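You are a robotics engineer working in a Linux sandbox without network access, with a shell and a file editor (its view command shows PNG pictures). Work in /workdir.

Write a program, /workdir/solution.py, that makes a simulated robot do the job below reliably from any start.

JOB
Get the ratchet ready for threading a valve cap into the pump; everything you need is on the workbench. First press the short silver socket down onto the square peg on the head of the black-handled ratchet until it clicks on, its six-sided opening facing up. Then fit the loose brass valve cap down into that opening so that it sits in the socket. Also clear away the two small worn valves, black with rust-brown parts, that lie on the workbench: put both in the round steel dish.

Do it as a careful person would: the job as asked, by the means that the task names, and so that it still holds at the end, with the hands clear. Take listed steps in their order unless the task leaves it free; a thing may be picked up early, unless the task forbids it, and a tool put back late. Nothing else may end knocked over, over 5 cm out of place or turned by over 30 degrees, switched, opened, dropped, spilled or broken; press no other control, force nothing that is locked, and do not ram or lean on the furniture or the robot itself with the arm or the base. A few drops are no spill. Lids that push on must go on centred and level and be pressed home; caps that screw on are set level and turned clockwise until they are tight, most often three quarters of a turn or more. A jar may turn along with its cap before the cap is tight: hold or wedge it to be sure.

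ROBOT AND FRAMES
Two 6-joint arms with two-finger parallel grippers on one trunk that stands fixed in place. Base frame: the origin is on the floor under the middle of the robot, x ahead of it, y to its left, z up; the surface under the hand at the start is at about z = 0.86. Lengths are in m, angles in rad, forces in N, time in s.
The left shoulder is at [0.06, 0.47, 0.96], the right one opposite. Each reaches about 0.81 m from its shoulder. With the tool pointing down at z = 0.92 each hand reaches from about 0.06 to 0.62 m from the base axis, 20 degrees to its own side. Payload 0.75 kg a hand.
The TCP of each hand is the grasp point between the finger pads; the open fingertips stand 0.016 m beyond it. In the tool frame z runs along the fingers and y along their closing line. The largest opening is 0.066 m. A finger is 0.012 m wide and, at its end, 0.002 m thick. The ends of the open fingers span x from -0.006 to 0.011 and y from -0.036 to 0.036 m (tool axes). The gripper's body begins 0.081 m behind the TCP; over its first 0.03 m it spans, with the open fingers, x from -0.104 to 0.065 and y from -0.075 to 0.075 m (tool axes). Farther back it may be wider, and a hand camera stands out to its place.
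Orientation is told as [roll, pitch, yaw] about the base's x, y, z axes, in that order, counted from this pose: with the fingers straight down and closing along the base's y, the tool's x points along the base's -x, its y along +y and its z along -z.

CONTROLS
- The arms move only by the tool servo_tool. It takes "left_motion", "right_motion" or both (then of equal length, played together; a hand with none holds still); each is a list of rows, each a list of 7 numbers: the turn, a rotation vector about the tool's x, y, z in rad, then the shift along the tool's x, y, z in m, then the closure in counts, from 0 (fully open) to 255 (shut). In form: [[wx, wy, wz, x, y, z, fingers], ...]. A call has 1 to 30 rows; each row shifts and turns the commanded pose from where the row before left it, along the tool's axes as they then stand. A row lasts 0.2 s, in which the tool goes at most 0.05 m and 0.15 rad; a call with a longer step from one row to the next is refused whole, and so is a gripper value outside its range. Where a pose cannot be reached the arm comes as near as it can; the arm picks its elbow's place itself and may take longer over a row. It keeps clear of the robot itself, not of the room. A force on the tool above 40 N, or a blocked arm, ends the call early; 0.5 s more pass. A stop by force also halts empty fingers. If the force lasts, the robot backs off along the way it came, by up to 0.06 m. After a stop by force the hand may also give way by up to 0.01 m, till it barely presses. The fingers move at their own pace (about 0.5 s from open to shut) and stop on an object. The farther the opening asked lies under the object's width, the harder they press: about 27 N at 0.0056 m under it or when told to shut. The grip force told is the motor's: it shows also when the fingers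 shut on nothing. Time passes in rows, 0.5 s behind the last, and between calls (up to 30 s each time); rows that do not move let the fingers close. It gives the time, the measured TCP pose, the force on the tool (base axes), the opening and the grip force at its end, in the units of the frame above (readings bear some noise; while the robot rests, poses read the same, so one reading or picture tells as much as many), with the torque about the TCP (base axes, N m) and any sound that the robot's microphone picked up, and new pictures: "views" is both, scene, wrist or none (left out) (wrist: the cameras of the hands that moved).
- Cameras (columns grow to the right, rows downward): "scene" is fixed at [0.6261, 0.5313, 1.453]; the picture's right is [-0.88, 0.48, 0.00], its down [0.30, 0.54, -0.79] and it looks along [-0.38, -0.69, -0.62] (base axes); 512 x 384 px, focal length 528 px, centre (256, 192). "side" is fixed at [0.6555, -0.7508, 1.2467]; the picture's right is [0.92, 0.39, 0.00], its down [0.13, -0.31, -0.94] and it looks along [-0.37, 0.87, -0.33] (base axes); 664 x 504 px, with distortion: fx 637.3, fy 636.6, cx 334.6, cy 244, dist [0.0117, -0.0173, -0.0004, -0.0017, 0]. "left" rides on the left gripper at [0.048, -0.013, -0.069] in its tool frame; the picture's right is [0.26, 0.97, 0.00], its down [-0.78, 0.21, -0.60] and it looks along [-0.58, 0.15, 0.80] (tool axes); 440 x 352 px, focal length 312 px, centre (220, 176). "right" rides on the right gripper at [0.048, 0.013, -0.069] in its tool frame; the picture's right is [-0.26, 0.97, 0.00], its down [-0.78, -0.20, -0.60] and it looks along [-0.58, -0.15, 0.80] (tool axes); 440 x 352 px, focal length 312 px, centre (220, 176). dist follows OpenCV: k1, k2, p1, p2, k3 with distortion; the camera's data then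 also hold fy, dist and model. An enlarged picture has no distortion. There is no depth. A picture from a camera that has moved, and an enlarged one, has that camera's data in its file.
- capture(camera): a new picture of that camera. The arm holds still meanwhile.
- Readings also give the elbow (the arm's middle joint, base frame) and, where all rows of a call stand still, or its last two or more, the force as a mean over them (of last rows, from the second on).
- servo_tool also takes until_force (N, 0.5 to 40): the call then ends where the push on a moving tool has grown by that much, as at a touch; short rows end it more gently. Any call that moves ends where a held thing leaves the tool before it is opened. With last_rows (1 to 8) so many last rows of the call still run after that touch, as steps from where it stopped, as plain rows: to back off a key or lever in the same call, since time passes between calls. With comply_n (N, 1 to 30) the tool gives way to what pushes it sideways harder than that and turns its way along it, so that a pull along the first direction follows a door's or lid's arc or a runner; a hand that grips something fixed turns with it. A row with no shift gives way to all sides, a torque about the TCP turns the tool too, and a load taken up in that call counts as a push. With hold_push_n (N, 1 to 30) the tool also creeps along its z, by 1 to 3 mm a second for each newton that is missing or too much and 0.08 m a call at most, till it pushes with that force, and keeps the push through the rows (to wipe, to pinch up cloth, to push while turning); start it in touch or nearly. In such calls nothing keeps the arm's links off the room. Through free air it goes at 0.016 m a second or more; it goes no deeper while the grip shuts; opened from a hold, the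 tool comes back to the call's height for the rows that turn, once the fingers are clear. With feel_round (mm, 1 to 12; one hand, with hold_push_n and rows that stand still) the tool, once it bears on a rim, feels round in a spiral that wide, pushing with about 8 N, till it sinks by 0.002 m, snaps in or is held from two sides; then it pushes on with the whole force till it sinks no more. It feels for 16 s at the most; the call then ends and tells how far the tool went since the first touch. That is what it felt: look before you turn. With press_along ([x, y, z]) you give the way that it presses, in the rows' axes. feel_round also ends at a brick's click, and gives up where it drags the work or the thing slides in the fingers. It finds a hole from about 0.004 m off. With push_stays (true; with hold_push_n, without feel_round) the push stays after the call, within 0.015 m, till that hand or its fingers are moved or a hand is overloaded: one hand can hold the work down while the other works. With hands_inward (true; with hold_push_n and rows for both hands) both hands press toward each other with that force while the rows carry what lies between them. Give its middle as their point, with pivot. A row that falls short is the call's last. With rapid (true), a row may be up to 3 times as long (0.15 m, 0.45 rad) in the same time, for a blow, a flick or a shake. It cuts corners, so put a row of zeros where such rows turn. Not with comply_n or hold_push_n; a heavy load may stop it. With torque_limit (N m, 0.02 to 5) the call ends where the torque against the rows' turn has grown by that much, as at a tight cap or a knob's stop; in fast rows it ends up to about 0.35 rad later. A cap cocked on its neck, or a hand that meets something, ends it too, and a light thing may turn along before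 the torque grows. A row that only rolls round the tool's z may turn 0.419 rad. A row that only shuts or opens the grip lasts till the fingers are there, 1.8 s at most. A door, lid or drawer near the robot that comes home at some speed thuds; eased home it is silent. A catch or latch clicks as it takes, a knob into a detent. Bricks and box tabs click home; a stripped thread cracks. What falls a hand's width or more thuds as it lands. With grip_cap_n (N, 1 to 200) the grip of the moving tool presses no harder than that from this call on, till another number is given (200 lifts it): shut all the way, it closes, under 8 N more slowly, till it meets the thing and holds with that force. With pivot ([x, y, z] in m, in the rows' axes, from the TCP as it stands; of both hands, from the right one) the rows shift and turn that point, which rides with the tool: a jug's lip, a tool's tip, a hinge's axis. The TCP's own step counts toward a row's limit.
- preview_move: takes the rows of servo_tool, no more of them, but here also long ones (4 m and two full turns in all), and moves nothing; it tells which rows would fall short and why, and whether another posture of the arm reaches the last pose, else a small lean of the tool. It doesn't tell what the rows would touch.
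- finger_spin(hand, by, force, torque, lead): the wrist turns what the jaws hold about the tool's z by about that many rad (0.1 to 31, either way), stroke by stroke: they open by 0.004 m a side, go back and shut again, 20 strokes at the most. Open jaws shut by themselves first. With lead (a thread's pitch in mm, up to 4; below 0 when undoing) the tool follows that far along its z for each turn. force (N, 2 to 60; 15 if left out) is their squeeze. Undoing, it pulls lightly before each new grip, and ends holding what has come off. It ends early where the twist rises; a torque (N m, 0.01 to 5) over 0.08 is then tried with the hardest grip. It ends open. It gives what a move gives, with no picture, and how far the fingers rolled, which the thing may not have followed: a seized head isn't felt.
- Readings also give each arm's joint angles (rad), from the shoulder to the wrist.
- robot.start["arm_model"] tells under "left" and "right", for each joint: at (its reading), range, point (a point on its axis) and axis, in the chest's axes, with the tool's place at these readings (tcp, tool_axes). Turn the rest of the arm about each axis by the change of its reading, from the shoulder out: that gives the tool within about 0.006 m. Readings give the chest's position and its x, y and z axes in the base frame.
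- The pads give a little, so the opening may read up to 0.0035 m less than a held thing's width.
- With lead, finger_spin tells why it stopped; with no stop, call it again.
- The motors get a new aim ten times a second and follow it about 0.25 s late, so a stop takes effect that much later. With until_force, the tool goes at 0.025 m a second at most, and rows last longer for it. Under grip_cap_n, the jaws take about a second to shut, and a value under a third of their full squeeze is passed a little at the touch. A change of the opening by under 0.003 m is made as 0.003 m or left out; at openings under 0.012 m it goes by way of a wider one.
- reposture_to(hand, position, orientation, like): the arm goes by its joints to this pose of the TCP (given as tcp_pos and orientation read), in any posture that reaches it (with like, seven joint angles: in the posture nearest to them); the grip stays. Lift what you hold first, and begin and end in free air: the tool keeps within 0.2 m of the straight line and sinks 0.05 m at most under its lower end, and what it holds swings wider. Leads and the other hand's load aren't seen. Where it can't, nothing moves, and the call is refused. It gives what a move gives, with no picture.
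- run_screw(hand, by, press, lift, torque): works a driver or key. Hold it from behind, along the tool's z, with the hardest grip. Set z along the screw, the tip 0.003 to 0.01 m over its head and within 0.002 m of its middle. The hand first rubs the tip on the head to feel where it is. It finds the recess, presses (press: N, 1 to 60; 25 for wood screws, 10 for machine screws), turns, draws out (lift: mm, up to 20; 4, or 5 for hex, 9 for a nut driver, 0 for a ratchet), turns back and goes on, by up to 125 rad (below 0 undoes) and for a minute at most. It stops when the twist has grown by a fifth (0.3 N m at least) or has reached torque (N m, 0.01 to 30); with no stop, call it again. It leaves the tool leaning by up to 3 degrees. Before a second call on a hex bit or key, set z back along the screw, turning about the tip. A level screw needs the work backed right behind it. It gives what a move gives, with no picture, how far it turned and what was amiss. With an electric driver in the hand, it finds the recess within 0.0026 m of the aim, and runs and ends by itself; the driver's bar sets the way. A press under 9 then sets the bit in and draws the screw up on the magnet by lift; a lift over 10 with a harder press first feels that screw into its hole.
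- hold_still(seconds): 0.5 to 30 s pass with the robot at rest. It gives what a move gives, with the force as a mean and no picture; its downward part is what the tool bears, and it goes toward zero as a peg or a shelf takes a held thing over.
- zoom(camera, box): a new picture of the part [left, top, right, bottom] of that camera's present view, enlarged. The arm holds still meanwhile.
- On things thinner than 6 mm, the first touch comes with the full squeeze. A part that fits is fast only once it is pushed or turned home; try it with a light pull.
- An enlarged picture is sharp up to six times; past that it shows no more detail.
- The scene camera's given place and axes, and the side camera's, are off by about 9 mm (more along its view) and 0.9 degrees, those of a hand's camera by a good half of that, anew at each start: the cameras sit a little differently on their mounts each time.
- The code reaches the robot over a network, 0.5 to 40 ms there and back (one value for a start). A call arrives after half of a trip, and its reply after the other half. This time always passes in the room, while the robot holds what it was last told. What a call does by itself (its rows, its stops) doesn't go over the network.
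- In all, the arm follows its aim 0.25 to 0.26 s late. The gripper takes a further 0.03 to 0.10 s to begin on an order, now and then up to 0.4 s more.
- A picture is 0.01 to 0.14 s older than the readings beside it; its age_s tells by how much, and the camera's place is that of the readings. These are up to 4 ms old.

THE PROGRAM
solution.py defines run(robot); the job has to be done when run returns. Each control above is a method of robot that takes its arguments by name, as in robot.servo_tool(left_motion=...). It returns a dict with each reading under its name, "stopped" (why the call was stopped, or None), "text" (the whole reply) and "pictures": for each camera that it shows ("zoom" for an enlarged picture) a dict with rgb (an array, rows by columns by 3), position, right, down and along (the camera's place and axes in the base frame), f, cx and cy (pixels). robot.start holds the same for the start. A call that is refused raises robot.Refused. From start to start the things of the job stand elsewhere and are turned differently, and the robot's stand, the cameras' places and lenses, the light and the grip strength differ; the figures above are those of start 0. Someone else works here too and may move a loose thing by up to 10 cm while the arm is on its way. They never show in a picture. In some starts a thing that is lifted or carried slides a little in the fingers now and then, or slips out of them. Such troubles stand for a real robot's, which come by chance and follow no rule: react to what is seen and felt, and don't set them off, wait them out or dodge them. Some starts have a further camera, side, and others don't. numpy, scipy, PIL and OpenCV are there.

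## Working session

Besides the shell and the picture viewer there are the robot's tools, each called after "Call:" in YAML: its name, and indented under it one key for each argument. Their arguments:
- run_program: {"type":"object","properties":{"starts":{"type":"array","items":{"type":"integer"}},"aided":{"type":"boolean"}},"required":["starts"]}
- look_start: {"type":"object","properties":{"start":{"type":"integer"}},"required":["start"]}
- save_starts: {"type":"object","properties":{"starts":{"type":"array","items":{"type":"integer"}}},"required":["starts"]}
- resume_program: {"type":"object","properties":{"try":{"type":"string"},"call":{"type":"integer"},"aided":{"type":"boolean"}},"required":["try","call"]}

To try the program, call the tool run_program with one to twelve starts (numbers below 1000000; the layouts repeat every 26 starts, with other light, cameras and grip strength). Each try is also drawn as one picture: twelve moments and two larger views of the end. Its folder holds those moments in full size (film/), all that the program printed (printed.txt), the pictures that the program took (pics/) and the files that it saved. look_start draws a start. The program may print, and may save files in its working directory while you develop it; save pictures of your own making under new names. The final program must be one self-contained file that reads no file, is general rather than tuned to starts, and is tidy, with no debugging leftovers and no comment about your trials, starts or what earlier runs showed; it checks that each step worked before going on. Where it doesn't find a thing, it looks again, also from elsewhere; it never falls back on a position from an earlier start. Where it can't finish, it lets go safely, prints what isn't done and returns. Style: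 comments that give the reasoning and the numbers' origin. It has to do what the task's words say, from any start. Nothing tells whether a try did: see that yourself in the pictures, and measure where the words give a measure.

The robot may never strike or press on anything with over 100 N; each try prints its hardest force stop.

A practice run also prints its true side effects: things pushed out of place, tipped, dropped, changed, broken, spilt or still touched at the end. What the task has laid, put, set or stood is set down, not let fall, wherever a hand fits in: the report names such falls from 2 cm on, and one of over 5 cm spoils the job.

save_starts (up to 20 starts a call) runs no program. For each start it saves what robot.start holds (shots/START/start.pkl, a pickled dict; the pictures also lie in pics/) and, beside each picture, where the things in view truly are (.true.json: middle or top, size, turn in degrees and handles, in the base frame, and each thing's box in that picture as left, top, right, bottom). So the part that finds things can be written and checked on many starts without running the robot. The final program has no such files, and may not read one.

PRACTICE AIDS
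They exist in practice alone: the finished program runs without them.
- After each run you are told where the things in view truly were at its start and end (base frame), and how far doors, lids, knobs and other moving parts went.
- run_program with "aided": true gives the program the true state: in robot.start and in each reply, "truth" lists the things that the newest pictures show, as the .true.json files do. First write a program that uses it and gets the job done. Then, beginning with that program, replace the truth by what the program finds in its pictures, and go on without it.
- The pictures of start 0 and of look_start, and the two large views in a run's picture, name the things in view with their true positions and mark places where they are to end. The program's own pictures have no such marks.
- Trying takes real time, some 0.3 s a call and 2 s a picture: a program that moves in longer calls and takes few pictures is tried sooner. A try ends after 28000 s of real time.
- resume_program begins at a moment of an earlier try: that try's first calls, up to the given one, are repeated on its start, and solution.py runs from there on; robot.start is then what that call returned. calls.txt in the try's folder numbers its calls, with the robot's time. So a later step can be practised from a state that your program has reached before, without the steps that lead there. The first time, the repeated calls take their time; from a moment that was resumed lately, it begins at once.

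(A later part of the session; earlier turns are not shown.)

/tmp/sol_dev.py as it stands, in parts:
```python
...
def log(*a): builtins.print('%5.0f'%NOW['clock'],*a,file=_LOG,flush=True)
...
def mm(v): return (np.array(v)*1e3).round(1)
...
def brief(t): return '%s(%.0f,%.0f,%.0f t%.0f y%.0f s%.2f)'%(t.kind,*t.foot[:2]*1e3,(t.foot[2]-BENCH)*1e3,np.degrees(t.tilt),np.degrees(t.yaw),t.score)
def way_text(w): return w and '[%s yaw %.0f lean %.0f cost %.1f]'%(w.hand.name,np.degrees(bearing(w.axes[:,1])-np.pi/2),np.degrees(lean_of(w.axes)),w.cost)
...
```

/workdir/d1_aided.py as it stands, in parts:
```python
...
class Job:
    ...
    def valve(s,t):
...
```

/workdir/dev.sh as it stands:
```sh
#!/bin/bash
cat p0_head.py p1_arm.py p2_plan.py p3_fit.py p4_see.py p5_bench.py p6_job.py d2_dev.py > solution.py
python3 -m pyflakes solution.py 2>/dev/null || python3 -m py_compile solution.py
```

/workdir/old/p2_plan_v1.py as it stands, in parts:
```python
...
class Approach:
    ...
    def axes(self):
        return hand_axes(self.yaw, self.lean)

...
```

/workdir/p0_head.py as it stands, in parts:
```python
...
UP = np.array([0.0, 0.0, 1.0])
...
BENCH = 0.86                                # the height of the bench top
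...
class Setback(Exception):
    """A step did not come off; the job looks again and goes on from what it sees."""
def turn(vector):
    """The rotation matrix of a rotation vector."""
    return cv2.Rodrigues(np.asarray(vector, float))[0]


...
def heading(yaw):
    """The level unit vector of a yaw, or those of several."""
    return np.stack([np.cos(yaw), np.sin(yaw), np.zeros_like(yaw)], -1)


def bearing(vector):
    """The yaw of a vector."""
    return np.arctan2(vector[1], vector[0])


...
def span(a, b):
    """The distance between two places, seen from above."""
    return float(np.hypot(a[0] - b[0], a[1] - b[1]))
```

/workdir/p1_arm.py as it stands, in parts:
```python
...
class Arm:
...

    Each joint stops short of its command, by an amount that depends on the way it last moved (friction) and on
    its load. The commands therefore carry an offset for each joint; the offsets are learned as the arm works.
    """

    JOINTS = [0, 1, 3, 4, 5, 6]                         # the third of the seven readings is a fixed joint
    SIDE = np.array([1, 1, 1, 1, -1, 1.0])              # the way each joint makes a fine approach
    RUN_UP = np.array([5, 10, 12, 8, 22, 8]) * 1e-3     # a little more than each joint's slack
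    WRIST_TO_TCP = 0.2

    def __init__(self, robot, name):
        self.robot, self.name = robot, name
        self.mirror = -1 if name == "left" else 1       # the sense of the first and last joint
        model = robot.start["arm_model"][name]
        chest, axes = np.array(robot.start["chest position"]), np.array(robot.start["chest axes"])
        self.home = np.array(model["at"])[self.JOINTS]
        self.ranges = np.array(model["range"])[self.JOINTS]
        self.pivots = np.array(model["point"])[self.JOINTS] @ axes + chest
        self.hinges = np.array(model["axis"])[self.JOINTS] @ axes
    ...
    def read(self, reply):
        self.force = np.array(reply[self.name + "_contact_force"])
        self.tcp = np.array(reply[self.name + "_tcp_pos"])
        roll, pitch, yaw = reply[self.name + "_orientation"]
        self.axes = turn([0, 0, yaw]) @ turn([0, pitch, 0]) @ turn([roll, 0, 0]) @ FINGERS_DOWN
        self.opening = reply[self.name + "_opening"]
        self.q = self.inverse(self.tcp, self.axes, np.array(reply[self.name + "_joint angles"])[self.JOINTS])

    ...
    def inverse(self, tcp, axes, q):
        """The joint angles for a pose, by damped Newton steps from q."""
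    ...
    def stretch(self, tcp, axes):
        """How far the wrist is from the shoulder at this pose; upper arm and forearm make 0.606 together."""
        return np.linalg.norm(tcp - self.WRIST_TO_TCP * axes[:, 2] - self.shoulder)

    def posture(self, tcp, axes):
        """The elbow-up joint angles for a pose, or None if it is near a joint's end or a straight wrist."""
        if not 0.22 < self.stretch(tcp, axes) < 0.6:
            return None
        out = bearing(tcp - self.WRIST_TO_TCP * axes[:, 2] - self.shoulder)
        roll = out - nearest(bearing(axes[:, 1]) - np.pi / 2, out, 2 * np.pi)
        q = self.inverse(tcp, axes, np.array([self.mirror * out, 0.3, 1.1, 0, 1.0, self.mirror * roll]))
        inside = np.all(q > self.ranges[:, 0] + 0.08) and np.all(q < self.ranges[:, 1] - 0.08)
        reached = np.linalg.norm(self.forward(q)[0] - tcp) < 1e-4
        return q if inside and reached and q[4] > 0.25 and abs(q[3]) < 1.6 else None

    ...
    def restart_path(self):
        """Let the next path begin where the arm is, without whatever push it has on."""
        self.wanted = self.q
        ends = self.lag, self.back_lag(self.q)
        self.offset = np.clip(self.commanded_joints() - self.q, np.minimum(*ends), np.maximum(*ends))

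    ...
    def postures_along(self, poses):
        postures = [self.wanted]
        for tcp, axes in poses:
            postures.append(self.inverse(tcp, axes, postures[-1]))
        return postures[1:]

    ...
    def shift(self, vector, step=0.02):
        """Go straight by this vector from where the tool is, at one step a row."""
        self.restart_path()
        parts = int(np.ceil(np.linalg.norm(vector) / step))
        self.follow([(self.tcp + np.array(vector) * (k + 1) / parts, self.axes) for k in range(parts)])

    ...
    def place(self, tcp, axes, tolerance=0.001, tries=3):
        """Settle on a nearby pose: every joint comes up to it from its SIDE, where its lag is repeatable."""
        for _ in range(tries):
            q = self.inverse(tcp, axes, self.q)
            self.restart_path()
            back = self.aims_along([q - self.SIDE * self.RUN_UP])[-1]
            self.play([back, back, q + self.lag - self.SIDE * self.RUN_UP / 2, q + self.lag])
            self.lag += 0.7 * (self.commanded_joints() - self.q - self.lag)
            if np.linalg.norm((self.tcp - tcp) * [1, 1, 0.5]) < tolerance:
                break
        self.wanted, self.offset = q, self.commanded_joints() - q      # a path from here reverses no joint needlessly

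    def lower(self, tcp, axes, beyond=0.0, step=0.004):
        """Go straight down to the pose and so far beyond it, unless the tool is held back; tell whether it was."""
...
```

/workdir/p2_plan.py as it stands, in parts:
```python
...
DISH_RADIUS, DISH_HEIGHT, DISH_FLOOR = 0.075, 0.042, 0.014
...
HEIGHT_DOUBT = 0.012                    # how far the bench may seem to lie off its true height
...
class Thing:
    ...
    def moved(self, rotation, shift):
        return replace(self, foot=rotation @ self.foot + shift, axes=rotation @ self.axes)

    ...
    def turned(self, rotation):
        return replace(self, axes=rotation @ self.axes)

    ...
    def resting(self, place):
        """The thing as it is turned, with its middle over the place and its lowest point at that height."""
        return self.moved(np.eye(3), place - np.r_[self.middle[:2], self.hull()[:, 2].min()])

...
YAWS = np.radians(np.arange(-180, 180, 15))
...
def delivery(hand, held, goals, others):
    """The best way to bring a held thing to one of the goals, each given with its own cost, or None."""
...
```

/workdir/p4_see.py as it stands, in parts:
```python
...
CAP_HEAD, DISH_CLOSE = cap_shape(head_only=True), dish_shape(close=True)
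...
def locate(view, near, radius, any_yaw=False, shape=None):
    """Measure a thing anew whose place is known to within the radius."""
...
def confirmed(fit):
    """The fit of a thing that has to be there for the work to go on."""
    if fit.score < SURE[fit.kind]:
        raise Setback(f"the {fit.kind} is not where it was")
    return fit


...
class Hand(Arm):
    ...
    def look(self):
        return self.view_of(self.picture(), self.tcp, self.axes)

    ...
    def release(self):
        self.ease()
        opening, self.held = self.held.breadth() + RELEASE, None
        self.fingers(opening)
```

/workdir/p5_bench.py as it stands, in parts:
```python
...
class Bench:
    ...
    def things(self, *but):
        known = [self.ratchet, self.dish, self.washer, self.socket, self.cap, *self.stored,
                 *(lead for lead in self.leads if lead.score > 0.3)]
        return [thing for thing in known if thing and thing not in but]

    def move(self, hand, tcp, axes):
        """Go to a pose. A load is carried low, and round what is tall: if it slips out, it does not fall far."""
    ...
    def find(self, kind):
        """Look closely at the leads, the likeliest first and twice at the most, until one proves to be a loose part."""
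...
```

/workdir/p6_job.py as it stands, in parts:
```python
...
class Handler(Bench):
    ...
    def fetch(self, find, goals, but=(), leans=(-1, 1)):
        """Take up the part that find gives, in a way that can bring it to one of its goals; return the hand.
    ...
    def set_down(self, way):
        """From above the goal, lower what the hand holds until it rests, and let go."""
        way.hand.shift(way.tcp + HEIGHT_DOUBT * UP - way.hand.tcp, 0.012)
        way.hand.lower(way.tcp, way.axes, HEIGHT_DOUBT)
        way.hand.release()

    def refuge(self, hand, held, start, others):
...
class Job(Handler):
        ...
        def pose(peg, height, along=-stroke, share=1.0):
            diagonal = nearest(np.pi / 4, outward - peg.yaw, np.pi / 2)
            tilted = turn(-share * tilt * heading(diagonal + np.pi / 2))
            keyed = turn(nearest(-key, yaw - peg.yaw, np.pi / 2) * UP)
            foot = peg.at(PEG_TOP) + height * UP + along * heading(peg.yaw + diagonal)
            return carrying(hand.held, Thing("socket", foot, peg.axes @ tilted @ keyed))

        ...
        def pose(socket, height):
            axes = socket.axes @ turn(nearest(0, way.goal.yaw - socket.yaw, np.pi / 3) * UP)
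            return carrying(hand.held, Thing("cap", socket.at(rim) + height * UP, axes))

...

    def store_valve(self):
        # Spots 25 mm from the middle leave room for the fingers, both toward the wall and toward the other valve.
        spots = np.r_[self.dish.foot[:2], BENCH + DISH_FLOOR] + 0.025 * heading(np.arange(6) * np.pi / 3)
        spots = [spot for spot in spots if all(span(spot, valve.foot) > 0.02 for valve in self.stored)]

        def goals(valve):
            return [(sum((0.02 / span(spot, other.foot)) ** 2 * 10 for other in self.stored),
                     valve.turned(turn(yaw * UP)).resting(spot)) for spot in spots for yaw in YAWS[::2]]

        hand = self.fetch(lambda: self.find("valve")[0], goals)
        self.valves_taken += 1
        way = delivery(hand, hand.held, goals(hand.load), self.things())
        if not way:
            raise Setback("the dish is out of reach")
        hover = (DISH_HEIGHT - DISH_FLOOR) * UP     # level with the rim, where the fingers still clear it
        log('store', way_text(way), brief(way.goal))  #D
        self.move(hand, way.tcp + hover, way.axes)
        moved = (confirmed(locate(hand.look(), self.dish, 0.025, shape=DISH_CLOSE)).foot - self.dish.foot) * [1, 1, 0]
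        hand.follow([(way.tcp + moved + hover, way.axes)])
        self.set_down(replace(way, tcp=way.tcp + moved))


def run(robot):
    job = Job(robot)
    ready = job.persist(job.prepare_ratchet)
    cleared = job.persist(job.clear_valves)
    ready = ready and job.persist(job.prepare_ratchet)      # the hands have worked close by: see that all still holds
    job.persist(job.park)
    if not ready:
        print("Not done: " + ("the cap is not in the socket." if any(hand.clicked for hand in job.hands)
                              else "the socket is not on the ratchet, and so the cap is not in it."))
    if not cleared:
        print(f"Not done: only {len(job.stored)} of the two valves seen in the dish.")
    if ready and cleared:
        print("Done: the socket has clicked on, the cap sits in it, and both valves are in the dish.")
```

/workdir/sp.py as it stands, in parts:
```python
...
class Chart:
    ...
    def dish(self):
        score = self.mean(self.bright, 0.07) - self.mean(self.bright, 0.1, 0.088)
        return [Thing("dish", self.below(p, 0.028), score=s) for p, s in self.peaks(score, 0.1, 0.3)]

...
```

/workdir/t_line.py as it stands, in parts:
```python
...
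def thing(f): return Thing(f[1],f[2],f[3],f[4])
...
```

```bash
cd /workdir && cat ed.py && python3 - <<'E'
def sub(f,old,new):
    s=open(f).read();assert s.count(old)==1,(f,old,s.count(old));open(f,'w').write(s.replace(old,new))
sub('p1_arm.py','''    WRIST_TO_TCP = 0.2
''','''    WRIST_TO_TCP = 0.2
    REACH = 0.6                                         # of the wrist; upper arm and forearm make 0.606 together
''')
sub('p1_arm.py','''        """How far the wrist is from the shoulder at this pose; upper arm and forearm make 0.606 together."""
        return np.linalg.norm(tcp - self.WRIST_TO_TCP * axes[:, 2] - self.shoulder)
''','''        """How far the wrist is from the shoulder at this pose."""
        return np.linalg.norm(tcp - self.WRIST_TO_TCP * axes[:, 2] - self.shoulder)

    def joints_toward(self, tcp, axes, q):
        """The joint angles for a pose near q. One that would straighten the arm is first drawn back, level."""
        arm = tcp - self.WRIST_TO_TCP * axes[:, 2] - self.shoulder
        excess = np.hypot(*arm[:2]) - np.sqrt(self.REACH ** 2 - arm[2] ** 2)
        return self.inverse(tcp - max(0.0, excess) * heading(bearing(arm)), axes, q)
''')
sub('p1_arm.py','self.stretch(tcp, axes) < 0.6:','self.stretch(tcp, axes) < self.REACH:')
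sub('p1_arm.py','postures.append(self.inverse(tcp, axes, postures[-1]))','postures.append(self.joints_toward(tcp, axes, postures[-1]))')
sub('p1_arm.py','''            q = self.inverse(tcp, axes, self.q)
            self.restart_path()''','''            q = self.joints_toward(tcp, axes, self.q)
            self.restart_path()''')
sub('p6_job.py','''        way.hand.shift(way.tcp + HEIGHT_DOUBT * UP - way.hand.tcp, 0.012)
        way.hand.lower(way.tcp, way.axes, HEIGHT_DOUBT)
        way.hand.release()
''','''        hand = way.hand
        hand.shift(way.tcp + HEIGHT_DOUBT * UP - hand.tcp, 0.012)
        hand.lower(way.tcp, way.axes, HEIGHT_DOUBT)
        log('  set down', mm(hand.tcp - way.tcp))  #D
        if hand.tcp[2] > way.tcp[2] + 0.02:     # from here it would be a fall
            hand.bumps.append((hand.tcp, hand.axes))
            raise Setback(f"something is in the way of setting the {hand.held.kind} down")
        hand.release()
''')
s=open('p6_job.py').read()
a=s.index('    def store_valve(self):');b=s.index('\n\ndef run(robot)')
s=s[:a]+'''    def store_valve(self):
        """Carry a valve over the dish, measure the dish anew with the hand that holds it, and set it down there."""
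        def goals(valve):
            # Spots 25 mm from the middle leave room for the fingers, both toward the wall and toward the other valve.
            spots = np.r_[self.dish.foot[:2], BENCH + DISH_FLOOR] + 0.025 * heading(np.arange(6) * np.pi / 3)
            spots = [spot for spot in spots if all(span(spot, other.foot) > 0.02 for other in self.stored)]
            return [(sum((0.02 / span(spot, other.foot)) ** 2 * 10 for other in self.stored),
                     valve.turned(turn(yaw * UP)).resting(spot)) for spot in spots for yaw in YAWS[::2]]

        def hover():
            way = delivery(hand, hand.held, goals(hand.load), self.things())
            if not way:
                raise Setback("the dish is out of reach")
            log('store', way_text(way), brief(way.goal))  #D
            self.move(hand, way.tcp + (DISH_HEIGHT - DISH_FLOOR) * UP, way.axes)    # the valve is level with the rim
            return way

        hand = self.fetch(lambda: self.find("valve")[0], goals)
        self.valves_taken += 1
        hover()
        error = (confirmed(locate(hand.look(), self.dish, 0.025, shape=DISH_CLOSE)).foot - self.dish.foot) * [1, 1, 0]
        self.dish, *self.stored = (thing.moved(np.eye(3), error) for thing in (self.dish, *self.stored))
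        self.set_down(hover())
'''+s[b:]
open('p6_job.py','w').write(s)
E
./dev.sh; grep -n "bumps" p*_*.py | cut -c1-140
```

```text
def sub(f,a,b,n=1):
    s=open(f).read();assert s.count(a)==n,(f,a,s.count(a));open(f,'w').write(s.replace(a,b))
def block(f,start,end,new):
    s=open(f).read();assert s.count(start)==1,(start,s.count(start));i=s.index(start);j=s.index(end,i+len(start)) if end else len(s);open(f,'w').write(s[:i]+new+s[j:])
p1_arm.py:33:        self.bumps = []                                 # the poses at which a force has stopped it
p1_arm.py:138:                self.bumps.append(self.command)
p2_plan.py:181:    bumps = sum(span(tcp, at) < 0.08 and np.linalg.norm(turn_vector(axes @ turned.T)) < 0.5
p2_plan.py:182:                for at, turned in hand.bumps)
p2_plan.py:183:    return Way(hand, tcp, axes, np.square(strains).sum() + crowding(tcp, axes, opening, others) + 40 * bumps)
p6_job.py:106:            hand.bumps.append((hand.tcp, hand.axes))
```

Call:
run_program:
  starts: [126,130,131,132,133,134,135,136,137,138,139,140]
  aided: true

```text
start 126: the program ran to its end; ended at 330 s after 303 calls; force stops 0; side effects: none; picture: runs/061_start126/film.png
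truly, at the start (base frame, m): ratchet wrench drive middle [0.31, 0.042, 0.887], turned to -0.0 degrees (shut 0.0, open 360.0); brass valve cap middle [0.4, 0.127, 0.873], turned 115.0 degrees; wrench socket middle [0.454, 0.32, 0.876], turned 170.0 degrees; worn valve middle [0.462, -0.016, 0.869], turned -5.0 degrees; steel parts dish middle [0.42, -0.137, 0.881], turned -92.0 degrees; worn valve middle [0.371, 0.014, 0.869], turned 49.0 degrees; ratchet wrench middle [0.31, 0.153, 0.874], turned -90.0 degrees; wheel middle [0.543, -0.084, 0.962], turned to -0.0 degrees (shut 0.0, open 360.0); coupler sleeve middle [0.568, 0.218, 1.209], slid to -0.0 (shut 0.0, open 0.005); off button middle [0.566, -0.112, 1.194], slid to -0.0 (shut 0.0, open 0.004); on button middle [0.566, -0.112, 1.214], slid to -0.0 (shut 0.0, open 0.004); relief valve middle [0.63, 0.061, 1.144], turned 0.0 degrees; brass blanking plug middle [0.635, 0.083, 1.208], turned 0.0 degrees; pressure knob middle [0.639, 0.218, 1.279], turned to 0.0 degrees (shut 0.0, open 330.0); warning tag middle [0.639, -0.256, 1.099], turned to -0.0 degrees (shut 0.0, open 80.0); flat screwdriver middle [0.502, 0.467, 0.87], turned 1.0 degrees
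truly, at the end (base frame, m): ratchet wrench drive middle [0.312, 0.04, 0.887], turned to -0.1 degrees (shut 0.0, open 360.0); brass valve cap middle [0.312, 0.039, 0.91], turned 97.0 degrees; wrench socket middle [0.312, 0.04, 0.898], turned 96.0 degrees; worn valve middle [0.399, -0.131, 0.883], turned -38.0 degrees; steel parts dish middle [0.42, -0.137, 0.881], turned -92.0 degrees; worn valve middle [0.436, -0.112, 0.883], turned -43.0 degrees; ratchet wrench middle [0.311, 0.151, 0.874], turned -89.0 degrees; coupler sleeve middle [0.568, 0.218, 1.209], slid to -0.0 (shut 0.0, open 0.005); off button middle [0.566, -0.112, 1.194], slid to -0.0 (shut 0.0, open 0.004); on button middle [0.566, -0.112, 1.214], slid to -0.0 (shut 0.0, open 0.004); flat screwdriver middle [0.502, 0.467, 0.87], turned 1.0 degrees; warning tag middle [0.639, -0.256, 1.099], turned to -0.0 degrees (shut 0.0, open 80.0); wheel middle [0.543, -0.084, 0.962], turned to -0.0 degrees (shut 0.0, open 360.0); torque setting grip middle [0.399, 0.559, 0.874], turned to 0.0 degrees (shut 0.0, open 300.0); pressure knob middle [0.639, 0.218, 1.279], turned to 0.0 degrees (shut 0.0, open 330.0); relief valve middle [0.63, 0.061, 1.144], turned 0.0 degrees
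truly, parts that move: ratchet wrench drive turns from 0 (shut) to 360 (open) degrees: -0 at the start, -0.1 to -0 on the way, -0.1 at the end; wheel turns from 0 (shut) to 360 (open) degrees: -0 at the start, -0 to -0 on the way, -0 at the end; coupler sleeve slides from 0 (shut) to 5 (open) mm: -0 at the start, -0 to -0 on the way, -0 at the end; off button slides from 0 (shut) to 4 (open) mm: -0 at the start, -0 to -0 on the way, -0 at the end; on button slides from 0 (shut) to 4 (open) mm: -0 at the start, -0 to -0 on the way, -0 at the end; pressure knob turns from 0 (shut) to 330 (open) degrees: 0 at the start, 0 to 0 on the way, 0 at the end; warning tag turns from 0 (shut) to 80 (open) degrees: -0 at the start, -0 to -0 on the way, -0 at the end; torque setting grip turns from 0 (shut) to 300 (open) degrees: 0 at the start, 0 to 0 on the way, 0 at the end
Looking again: the head of the ratchet cannot be made out.
Done: the socket has clicked on, the cap sits in it, and both valves are in the dish.

start 130: the program ran to its end; ended at 257 s after 241 calls; force stops 0; side effects: none; picture: runs/061_start130/film.png
truly, at the start (base frame, m): ratchet wrench drive middle [0.36, 0.042, 0.887], turned to -0.0 degrees (shut 0.0, open 360.0); brass valve cap middle [0.516, 0.066, 0.873], turned -172.0 degrees; wrench socket middle [0.417, 0.13, 0.876], turned -42.0 degrees; worn valve middle [0.41, -0.048, 0.869], turned 50.0 degrees; steel parts dish middle [0.414, -0.218, 0.881], turned -31.0 degrees; worn valve middle [0.412, 0.04, 0.869], turned -33.0 degrees; ratchet wrench middle [0.36, 0.153, 0.874], turned -90.0 degrees; ratchet wrench reversing dial middle [0.36, 0.042, 0.863], turned to -0.0 degrees (shut 0.0, open 40.0); coupler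 sleeve middle [0.618, 0.218, 1.209], slid to -0.0 (shut 0.0, open 0.005); wheel middle [0.593, -0.084, 0.962], turned to -0.0 degrees (shut 0.0, open 360.0); on button middle [0.616, -0.112, 1.214], slid to -0.0 (shut 0.0, open 0.004); brass blanking plug middle [0.685, 0.083, 1.208], turned 0.0 degrees; flat screwdriver middle [0.552, 0.467, 0.87], turned 1.0 degrees; pressure knob middle [0.689, 0.218, 1.279], turned to 0.0 degrees (shut 0.0, open 330.0); warning tag middle [0.689, -0.256, 1.099], turned to -0.0 degrees (shut 0.0, open 80.0)
truly, at the end (base frame, m): ratchet wrench drive middle [0.363, 0.041, 0.887], turned to 3.2 degrees (shut 0.0, open 360.0); brass valve cap middle [0.365, 0.04, 0.91], turned 162.0 degrees; wrench socket middle [0.363, 0.041, 0.898], turned -82.0 degrees; worn valve middle [0.43, -0.201, 0.883], turned 81.0 degrees; steel parts dish middle [0.414, -0.218, 0.881], turned -31.0 degrees; worn valve middle [0.429, -0.243, 0.883], turned -155.0 degrees; ratchet wrench middle [0.362, 0.152, 0.874], turned -89.0 degrees; coupler sleeve middle [0.618, 0.218, 1.209], slid to -0.0 (shut 0.0, open 0.005); ratchet wrench reversing dial middle [0.363, 0.041, 0.863], turned to 0.1 degrees (shut 0.0, open 40.0); on button middle [0.616, -0.112, 1.214], slid to -0.0 (shut 0.0, open 0.004); wheel middle [0.593, -0.084, 0.962], turned to -0.0 degrees (shut 0.0, open 360.0); warning tag middle [0.689, -0.256, 1.099], turned to -0.0 degrees (shut 0.0, open 80.0)
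truly, parts that move: ratchet wrench drive turns from 0 (shut) to 360 (open) degrees: -0 at the start, -0.1 to 3.2 on the way, 3.2 at the end; ratchet wrench reversing dial turns from 0 (shut) to 40 (open) degrees: -0 at the start, -0 to 0.1 on the way, 0.1 at the end; coupler sleeve slides from 0 (shut) to 5 (open) mm: -0 at the start, -0 to -0 on the way, -0 at the end; wheel turns from 0 (shut) to 360 (open) degrees: -0 at the start, -0 to -0 on the way, -0 at the end; on button slides from 0 (shut) to 4 (open) mm: -0 at the start, -0 to -0 on the way, -0 at the end; pressure knob turns from 0 (shut) to 330 (open) degrees: 0 at the start, 0 to 0 on the way, 0 at the end; warning tag turns from 0 (shut) to 80 (open) degrees: -0 at the start, -0 to -0 on the way, -0 at the end; torque setting grip turns from 0 (shut) to 300 (open) degrees: 0 at the start, 0 to 0 on the way, 0 at the end
Done: the socket has clicked on, the cap sits in it, and both valves are in the dish.

start 131: the program ran to its end; ended at 263 s after 256 calls; force stops 0; side effects: none; picture: runs/061_start131/film.png
truly, at the start (base frame, m): ratchet wrench drive middle [0.31, -0.058, 0.887], turned to -0.0 degrees (shut 0.0, open 360.0); brass valve cap middle [0.459, 0.075, 0.873], turned -94.0 degrees; wrench socket middle [0.449, 0.008, 0.876], turned 50.0 degrees; worn valve middle [0.417, -0.053, 0.869], turned 163.0 degrees; steel parts dish middle [0.38, -0.228, 0.881], turned 1.0 degrees; worn valve middle [0.471, -0.048, 0.869], turned -9.0 degrees; ratchet wrench middle [0.31, 0.053, 0.874], turned -90.0 degrees; wheel middle [0.543, -0.184, 0.962], turned to -0.0 degrees (shut 0.0, open 360.0); off button middle [0.566, -0.212, 1.194], slid to -0.0 (shut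 0.0, open 0.004); on button middle [0.566, -0.212, 1.214], slid to -0.0 (shut 0.0, open 0.004); coupler sleeve middle [0.568, 0.118, 1.209], slid to -0.0 (shut 0.0, open 0.005); relief valve middle [0.63, -0.039, 1.144], turned 0.0 degrees; warning tag middle [0.639, -0.355, 1.099], turned to -0.0 degrees (shut 0.0, open 80.0); brass blanking plug middle [0.635, -0.017, 1.208], turned 0.0 degrees; flat screwdriver middle [0.502, 0.368, 0.87], turned 1.0 degrees; pressure washer middle [0.725, -0.079, 1.315], turned -90.0 degrees
truly, at the end (base frame, m): ratchet wrench drive middle [0.312, -0.06, 0.887], turned to 1.1 degrees (shut 0.0, open 360.0); brass valve cap middle [0.311, -0.062, 0.91], turned -144.0 degrees; wrench socket middle [0.312, -0.06, 0.898], turned 97.0 degrees; worn valve middle [0.394, -0.206, 0.883], turned 163.0 degrees; steel parts dish middle [0.38, -0.228, 0.881], turned 1.0 degrees; worn valve middle [0.393, -0.246, 0.883], turned -11.0 degrees; off button middle [0.566, -0.212, 1.194], slid to -0.0 (shut 0.0, open 0.004); on button middle [0.566, -0.212, 1.214], slid to -0.0 (shut 0.0, open 0.004); flat screwdriver middle [0.502, 0.368, 0.87], turned 1.0 degrees; wheel middle [0.543, -0.184, 0.962], turned to -0.0 degrees (shut 0.0, open 360.0); ratchet wrench middle [0.31, 0.051, 0.874], turned -89.0 degrees; coupler sleeve middle [0.568, 0.118, 1.209], slid to -0.0 (shut 0.0, open 0.005); warning tag middle [0.639, -0.355, 1.099], turned to -0.0 degrees (shut 0.0, open 80.0); torque wrench middle [0.575, 0.45, 0.874], turned -3.0 degrees; relief valve middle [0.63, -0.039, 1.144], turned 0.0 degrees
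truly, parts that move: ratchet wrench drive turns from 0 (shut) to 360 (open) degrees: -0 at the start, -0.1 to 1.1 on the way, 1.1 at the end; wheel turns from 0 (shut) to 360 (open) degrees: -0 at the start, -0 to -0 on the way, -0 at the end; off button slides from 0 (shut) to 4 (open) mm: -0 at the start, -0 to -0 on the way, -0 at the end; on button slides from 0 (shut) to 4 (open) mm: -0 at the start, -0 to -0 on the way, -0 at the end; coupler sleeve slides from 0 (shut) to 5 (open) mm: -0 at the start, -0 to -0 on the way, -0 at the end; warning tag turns from 0 (shut) to 80 (open) degrees: -0 at the start, -0 to -0 on the way, -0 at the end; torque setting grip turns from 0 (shut) to 300 (open) degrees: 0 at the start, 0 to 0 on the way, 0 at the end; pliers handle turns from 0 (shut) to 24 (open) degrees: 16 at the start, 16 to 16 on the way, 16 at the end
Done: the socket has clicked on, the cap sits in it, and both valves are in the dish.

start 132: the program ran to its end; ended at 628 s after 584 calls; force stops 0; side effects: none; picture: runs/061_start132/film.png
truly, at the start (base frame, m): ratchet wrench drive middle [0.31, -0.008, 0.887], turned to -0.0 degrees (shut 0.0, open 360.0); brass valve cap middle [0.401, 0.074, 0.873], turned 63.0 degrees; wrench socket middle [0.46, 0.225, 0.876], turned -172.0 degrees; worn valve middle [0.343, -0.071, 0.869], turned 104.0 degrees; steel parts dish middle [0.436, -0.203, 0.881], turned -138.0 degrees; worn valve middle [0.39, 0.117, 0.869], turned -7.0 degrees; ratchet wrench middle [0.31, 0.103, 0.874], turned -90.0 degrees; coupler sleeve middle [0.568, 0.168, 1.209], slid to -0.0 (shut 0.0, open 0.005); wheel middle [0.543, -0.134, 0.962], turned to -0.0 degrees (shut 0.0, open 360.0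); flat screwdriver middle [0.502, 0.418, 0.87], turned 1.0 degrees; off button middle [0.566, -0.162, 1.194], slid to -0.0 (shut 0.0, open 0.004); on button middle [0.566, -0.162, 1.214], slid to -0.0 (shut 0.0, open 0.004); torque setting grip middle [0.398, 0.509, 0.874], turned to 0.0 degrees (shut 0.0, open 300.0); pressure knob middle [0.639, 0.168, 1.279], turned to 0.0 degrees (shut 0.0, open 330.0); relief valve middle [0.63, 0.011, 1.144], turned 0.0 degrees; brass blanking plug middle [0.635, 0.033, 1.208], turned 0.0 degrees
truly, at the end (base frame, m): ratchet wrench drive middle [0.315, -0.005, 0.887], turned to 1.9 degrees (shut 0.0, open 360.0); brass valve cap middle [0.313, -0.006, 0.91], turned -51.0 degrees; wrench socket middle [0.315, -0.005, 0.898], turned -171.0 degrees; worn valve middle [0.451, -0.184, 0.883], turned 92.0 degrees; steel parts dish middle [0.436, -0.203, 0.881], turned -138.0 degrees; worn valve middle [0.427, -0.223, 0.883], turned -2.0 degrees; ratchet wrench middle [0.313, 0.105, 0.874], turned -89.0 degrees; off button middle [0.566, -0.162, 1.194], slid to -0.0 (shut 0.0, open 0.004); coupler sleeve middle [0.568, 0.168, 1.209], slid to -0.0 (shut 0.0, open 0.005); on button middle [0.566, -0.162, 1.214], slid to -0.0 (shut 0.0, open 0.004); flat screwdriver middle [0.502, 0.418, 0.87], turned 1.0 degrees; wheel middle [0.543, -0.134, 0.962], turned to -0.0 degrees (shut 0.0, open 360.0); torque setting grip middle [0.398, 0.509, 0.874], turned to 0.0 degrees (shut 0.0, open 300.0); warning tag middle [0.639, -0.305, 1.099], turned to -0.0 degrees (shut 0.0, open 80.0); long-nose pliers middle [0.403, 0.587, 0.866], turned 8.0 degrees; pressure knob middle [0.639, 0.168, 1.279], turned to 0.0 degrees (shut 0.0, open 330.0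)
truly, parts that move: ratchet wrench drive turns from 0 (shut) to 360 (open) degrees: -0 at the start, -0 to 2.3 on the way, 1.9 at the end; coupler sleeve slides from 0 (shut) to 5 (open) mm: -0 at the start, -0 to -0 on the way, -0 at the end; wheel turns from 0 (shut) to 360 (open) degrees: -0 at the start, -0 to -0 on the way, -0 at the end; off button slides from 0 (shut) to 4 (open) mm: -0 at the start, -0 to -0 on the way, -0 at the end; on button slides from 0 (shut) to 4 (open) mm: -0 at the start, -0 to -0 on the way, -0 at the end; torque setting grip turns from 0 (shut) to 300 (open) degrees: 0 at the start, 0 to 0 on the way, 0 at the end; pressure knob turns from 0 (shut) to 330 (open) degrees: 0 at the start, 0 to 0 on the way, 0 at the end; warning tag turns from 0 (shut) to 80 (open) degrees: -0 at the start, -0 to -0 on the way, -0 at the end
Looking again: the socket is not where it was.
Looking again: stopped in row 1 (left hand): the held thing left the tool; the commanded pose is now the measured one.
Looking again: stopped in row 1 (left hand): the held thing left the tool; the commanded pose is now the measured one.
Looking again: stopped in row 1 (left hand): the held thing left the tool; the commanded pose is now the measured one.
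Done: the socket has clicked on, the cap sits in it, and both valves are in the dish.

start 133: the program ran to its end; ended at 258 s after 251 calls; force stops 0; side effects: none; picture: runs/061_start133/film.png
truly, at the start (base frame, m): ratchet wrench drive middle [0.31, -0.008, 0.887], turned to -0.0 degrees (shut 0.0, open 360.0); brass valve cap middle [0.47, -0.029, 0.873], turned 65.0 degrees; wrench socket middle [0.437, 0.114, 0.876], turned 17.0 degrees; worn valve middle [0.365, 0.052, 0.869], turned -133.0 degrees; steel parts dish middle [0.397, -0.202, 0.881], turned 42.0 degrees; worn valve middle [0.413, -0.02, 0.869], turned 11.0 degrees; ratchet wrench middle [0.31, 0.103, 0.874], turned -90.0 degrees; wheel middle [0.543, -0.134, 0.962], turned to -0.0 degrees (shut 0.0, open 360.0); ratchet wrench reversing dial middle [0.31, -0.008, 0.863], turned to -0.0 degrees (shut 0.0, open 40.0); coupler sleeve middle [0.568, 0.168, 1.209], slid to -0.0 (shut 0.0, open 0.005); warning tag middle [0.639, -0.305, 1.099], turned to -0.0 degrees (shut 0.0, open 80.0); flat screwdriver middle [0.502, 0.418, 0.87], turned 1.0 degrees; pressure knob middle [0.639, 0.168, 1.279], turned to 0.0 degrees (shut 0.0, open 330.0); pressure washer middle [0.725, -0.029, 1.315], turned -90.0 degrees
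truly, at the end (base frame, m): ratchet wrench drive middle [0.312, -0.009, 0.887], turned to -0.1 degrees (shut 0.0, open 360.0); brass valve cap middle [0.312, -0.009, 0.909], turned 64.0 degrees; wrench socket middle [0.312, -0.009, 0.898], turned 5.0 degrees; worn valve middle [0.385, -0.221, 0.883], turned -91.0 degrees; steel parts dish middle [0.397, -0.202, 0.881], turned 42.0 degrees; worn valve middle [0.404, -0.177, 0.883], turned 9.0 degrees; ratchet wrench middle [0.311, 0.102, 0.874], turned -90.0 degrees; coupler sleeve middle [0.568, 0.168, 1.209], slid to -0.0 (shut 0.0, open 0.005); wheel middle [0.543, -0.134, 0.962], turned to -0.0 degrees (shut 0.0, open 360.0); warning tag middle [0.639, -0.305, 1.099], turned to -0.0 degrees (shut 0.0, open 80.0); ratchet wrench reversing dial middle [0.312, -0.009, 0.863], turned to 0.3 degrees (shut 0.0, open 40.0); pressure knob middle [0.639, 0.168, 1.279], turned to 0.0 degrees (shut 0.0, open 330.0)
truly, parts that move: ratchet wrench drive turns from 0 (shut) to 360 (open) degrees: -0 at the start, -0.1 to -0 on the way, -0.1 at the end; wheel turns from 0 (shut) to 360 (open) degrees: -0 at the start, -0 to -0 on the way, -0 at the end; ratchet wrench reversing dial turns from 0 (shut) to 40 (open) degrees: -0 at the start, -0 to 0.3 on the way, 0.3 at the end; coupler sleeve slides from 0 (shut) to 5 (open) mm: -0 at the start, -0 to -0 on the way, -0 at the end; warning tag turns from 0 (shut) to 80 (open) degrees: -0 at the start, -0 to -0 on the way, -0 at the end; pressure knob turns from 0 (shut) to 330 (open) degrees: 0 at the start, 0 to 0 on the way, 0 at the end; pliers handle turns from 0 (shut) to 24 (open) degrees: 16 at the start, 16 to 16 on the way, 16 at the end; torque wrench drive turns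 from 0 (shut) to 360 (open) degrees: 0 at the start, 0 to 0 on the way, 0 at the end
Done: the socket has clicked on, the cap sits in it, and both valves are in the dish.

start 134: the program ran to its end; ended at 264 s after 253 calls; force stops 0; side effects: none; picture: runs/061_start134/film.png
truly, at the start (base frame, m): ratchet wrench drive middle [0.36, 0.042, 0.887], turned to -0.0 degrees (shut 0.0, open 360.0); brass valve cap middle [0.508, 0.103, 0.873], turned 84.0 degrees; wrench socket middle [0.472, 0.291, 0.876], turned 92.0 degrees; worn valve middle [0.525, -0.084, 0.869], turned -170.0 degrees; steel parts dish middle [0.417, -0.189, 0.881], turned -3.0 degrees; worn valve middle [0.39, -0.034, 0.869], turned -31.0 degrees; ratchet wrench middle [0.36, 0.153, 0.874], turned -90.0 degrees; coupler sleeve middle [0.618, 0.218, 1.209], slid to -0.0 (shut 0.0, open 0.005); wheel middle [0.593, -0.084, 0.962], turned to -0.0 degrees (shut 0.0, open 360.0); off button middle [0.616, -0.112, 1.194], slid to -0.0 (shut 0.0, open 0.004); on button middle [0.616, -0.112, 1.214], slid to -0.0 (shut 0.0, open 0.004); relief valve middle [0.68, 0.061, 1.144], turned 0.0 degrees; pressure knob middle [0.689, 0.218, 1.279], turned to 0.0 degrees (shut 0.0, open 330.0); flat screwdriver middle [0.552, 0.468, 0.87], turned 1.0 degrees
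truly, at the end (base frame, m): ratchet wrench drive middle [0.364, 0.048, 0.887], turned to 7.1 degrees (shut 0.0, open 360.0); brass valve cap middle [0.364, 0.045, 0.91], turned 94.0 degrees; wrench socket middle [0.364, 0.048, 0.898], turned 102.0 degrees; worn valve middle [0.4, -0.212, 0.883], turned -111.0 degrees; steel parts dish middle [0.417, -0.189, 0.881], turned -3.0 degrees; worn valve middle [0.429, -0.17, 0.883], turned -21.0 degrees; ratchet wrench middle [0.362, 0.159, 0.874], turned -89.0 degrees; coupler sleeve middle [0.618, 0.218, 1.209], slid to -0.0 (shut 0.0, open 0.005); flat screwdriver middle [0.552, 0.468, 0.87], turned 1.0 degrees; off button middle [0.616, -0.112, 1.194], slid to -0.0 (shut 0.0, open 0.004); on button middle [0.616, -0.112, 1.214], slid to -0.0 (shut 0.0, open 0.004); torque setting grip middle [0.448, 0.559, 0.874], turned to 0.0 degrees (shut 0.0, open 300.0); wheel middle [0.593, -0.084, 0.962], turned to -0.0 degrees (shut 0.0, open 360.0); warning tag middle [0.689, -0.255, 1.099], turned to -0.0 degrees (shut 0.0, open 80.0)
truly, parts that move: ratchet wrench drive turns from 0 (shut) to 360 (open) degrees: -0 at the start, -0.2 to 7.1 on the way, 7.1 at the end; coupler sleeve slides from 0 (shut) to 5 (open) mm: -0 at the start, -0 to -0 on the way, -0 at the end; wheel turns from 0 (shut) to 360 (open) degrees: -0 at the start, -0 to -0 on the way, -0 at the end; off button slides from 0 (shut) to 4 (open) mm: -0 at the start, -0 to -0 on the way, -0 at the end; on button slides from 0 (shut) to 4 (open) mm: -0 at the start, -0 to -0 on the way, -0 at the end; pressure knob turns from 0 (shut) to 330 (open) degrees: 0 at the start, 0 to 0 on the way, 0 at the end; warning tag turns from 0 (shut) to 80 (open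) degrees: -0 at the start, -0 to -0 on the way, -0 at the end; torque setting grip turns from 0 (shut) to 300 (open) degrees: 0 at the start, 0 to 0 on the way, 0 at the end
Done: the socket has clicked on, the cap sits in it, and both valves are in the dish.

start 135: the program ran to its end; ended at 275 s after 256 calls; force stops 0; side effects: none; picture: runs/061_start135/film.png
truly, at the start (base frame, m): ratchet wrench drive middle [0.31, -0.008, 0.887], turned to -0.0 degrees (shut 0.0, open 360.0); brass valve cap middle [0.398, 0.214, 0.873], turned -8.0 degrees; wrench socket middle [0.457, 0.096, 0.876], turned -2.0 degrees; worn valve middle [0.384, -0.057, 0.869], turned 123.0 degrees; steel parts dish middle [0.375, -0.185, 0.881], turned 159.0 degrees; worn valve middle [0.465, 0.005, 0.869], turned 157.0 degrees; ratchet wrench middle [0.31, 0.103, 0.874], turned -90.0 degrees; ratchet wrench reversing dial middle [0.31, -0.008, 0.863], turned to -0.0 degrees (shut 0.0, open 40.0); wheel middle [0.543, -0.134, 0.962], turned to -0.0 degrees (shut 0.0, open 360.0); off button middle [0.566, -0.162, 1.194], slid to -0.0 (shut 0.0, open 0.004); coupler sleeve middle [0.568, 0.168, 1.209], slid to -0.0 (shut 0.0, open 0.005); on button middle [0.566, -0.162, 1.214], slid to -0.0 (shut 0.0, open 0.004); warning tag middle [0.639, -0.306, 1.099], turned to -0.0 degrees (shut 0.0, open 80.0); flat screwdriver middle [0.502, 0.417, 0.87], turned 1.0 degrees; pressure knob middle [0.639, 0.168, 1.279], turned to 0.0 degrees (shut 0.0, open 330.0)
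truly, at the end (base frame, m): ratchet wrench drive middle [0.311, -0.008, 0.887], turned to -0.0 degrees (shut 0.0, open 360.0); brass valve cap middle [0.311, -0.009, 0.909], turned -54.0 degrees; wrench socket middle [0.311, -0.008, 0.898], turned 6.0 degrees; worn valve middle [0.387, -0.164, 0.883], turned 92.0 degrees; steel parts dish middle [0.375, -0.185, 0.881], turned 159.0 degrees; worn valve middle [0.365, -0.198, 0.883], turned -171.0 degrees; ratchet wrench middle [0.311, 0.103, 0.874], turned -90.0 degrees; off button middle [0.566, -0.162, 1.194], slid to -0.0 (shut 0.0, open 0.004); coupler sleeve middle [0.568, 0.168, 1.209], slid to -0.0 (shut 0.0, open 0.005); on button middle [0.566, -0.162, 1.214], slid to -0.0 (shut 0.0, open 0.004); flat screwdriver middle [0.502, 0.417, 0.87], turned 1.0 degrees; wheel middle [0.543, -0.134, 0.962], turned to -0.0 degrees (shut 0.0, open 360.0); torque setting grip middle [0.399, 0.509, 0.874], turned to 0.0 degrees (shut 0.0, open 300.0); warning tag middle [0.639, -0.306, 1.099], turned to -0.0 degrees (shut 0.0, open 80.0); ratchet wrench reversing dial middle [0.311, -0.008, 0.863], turned to -0.0 degrees (shut 0.0, open 40.0); long-nose pliers middle [0.403, 0.587, 0.866], turned 8.0 degrees
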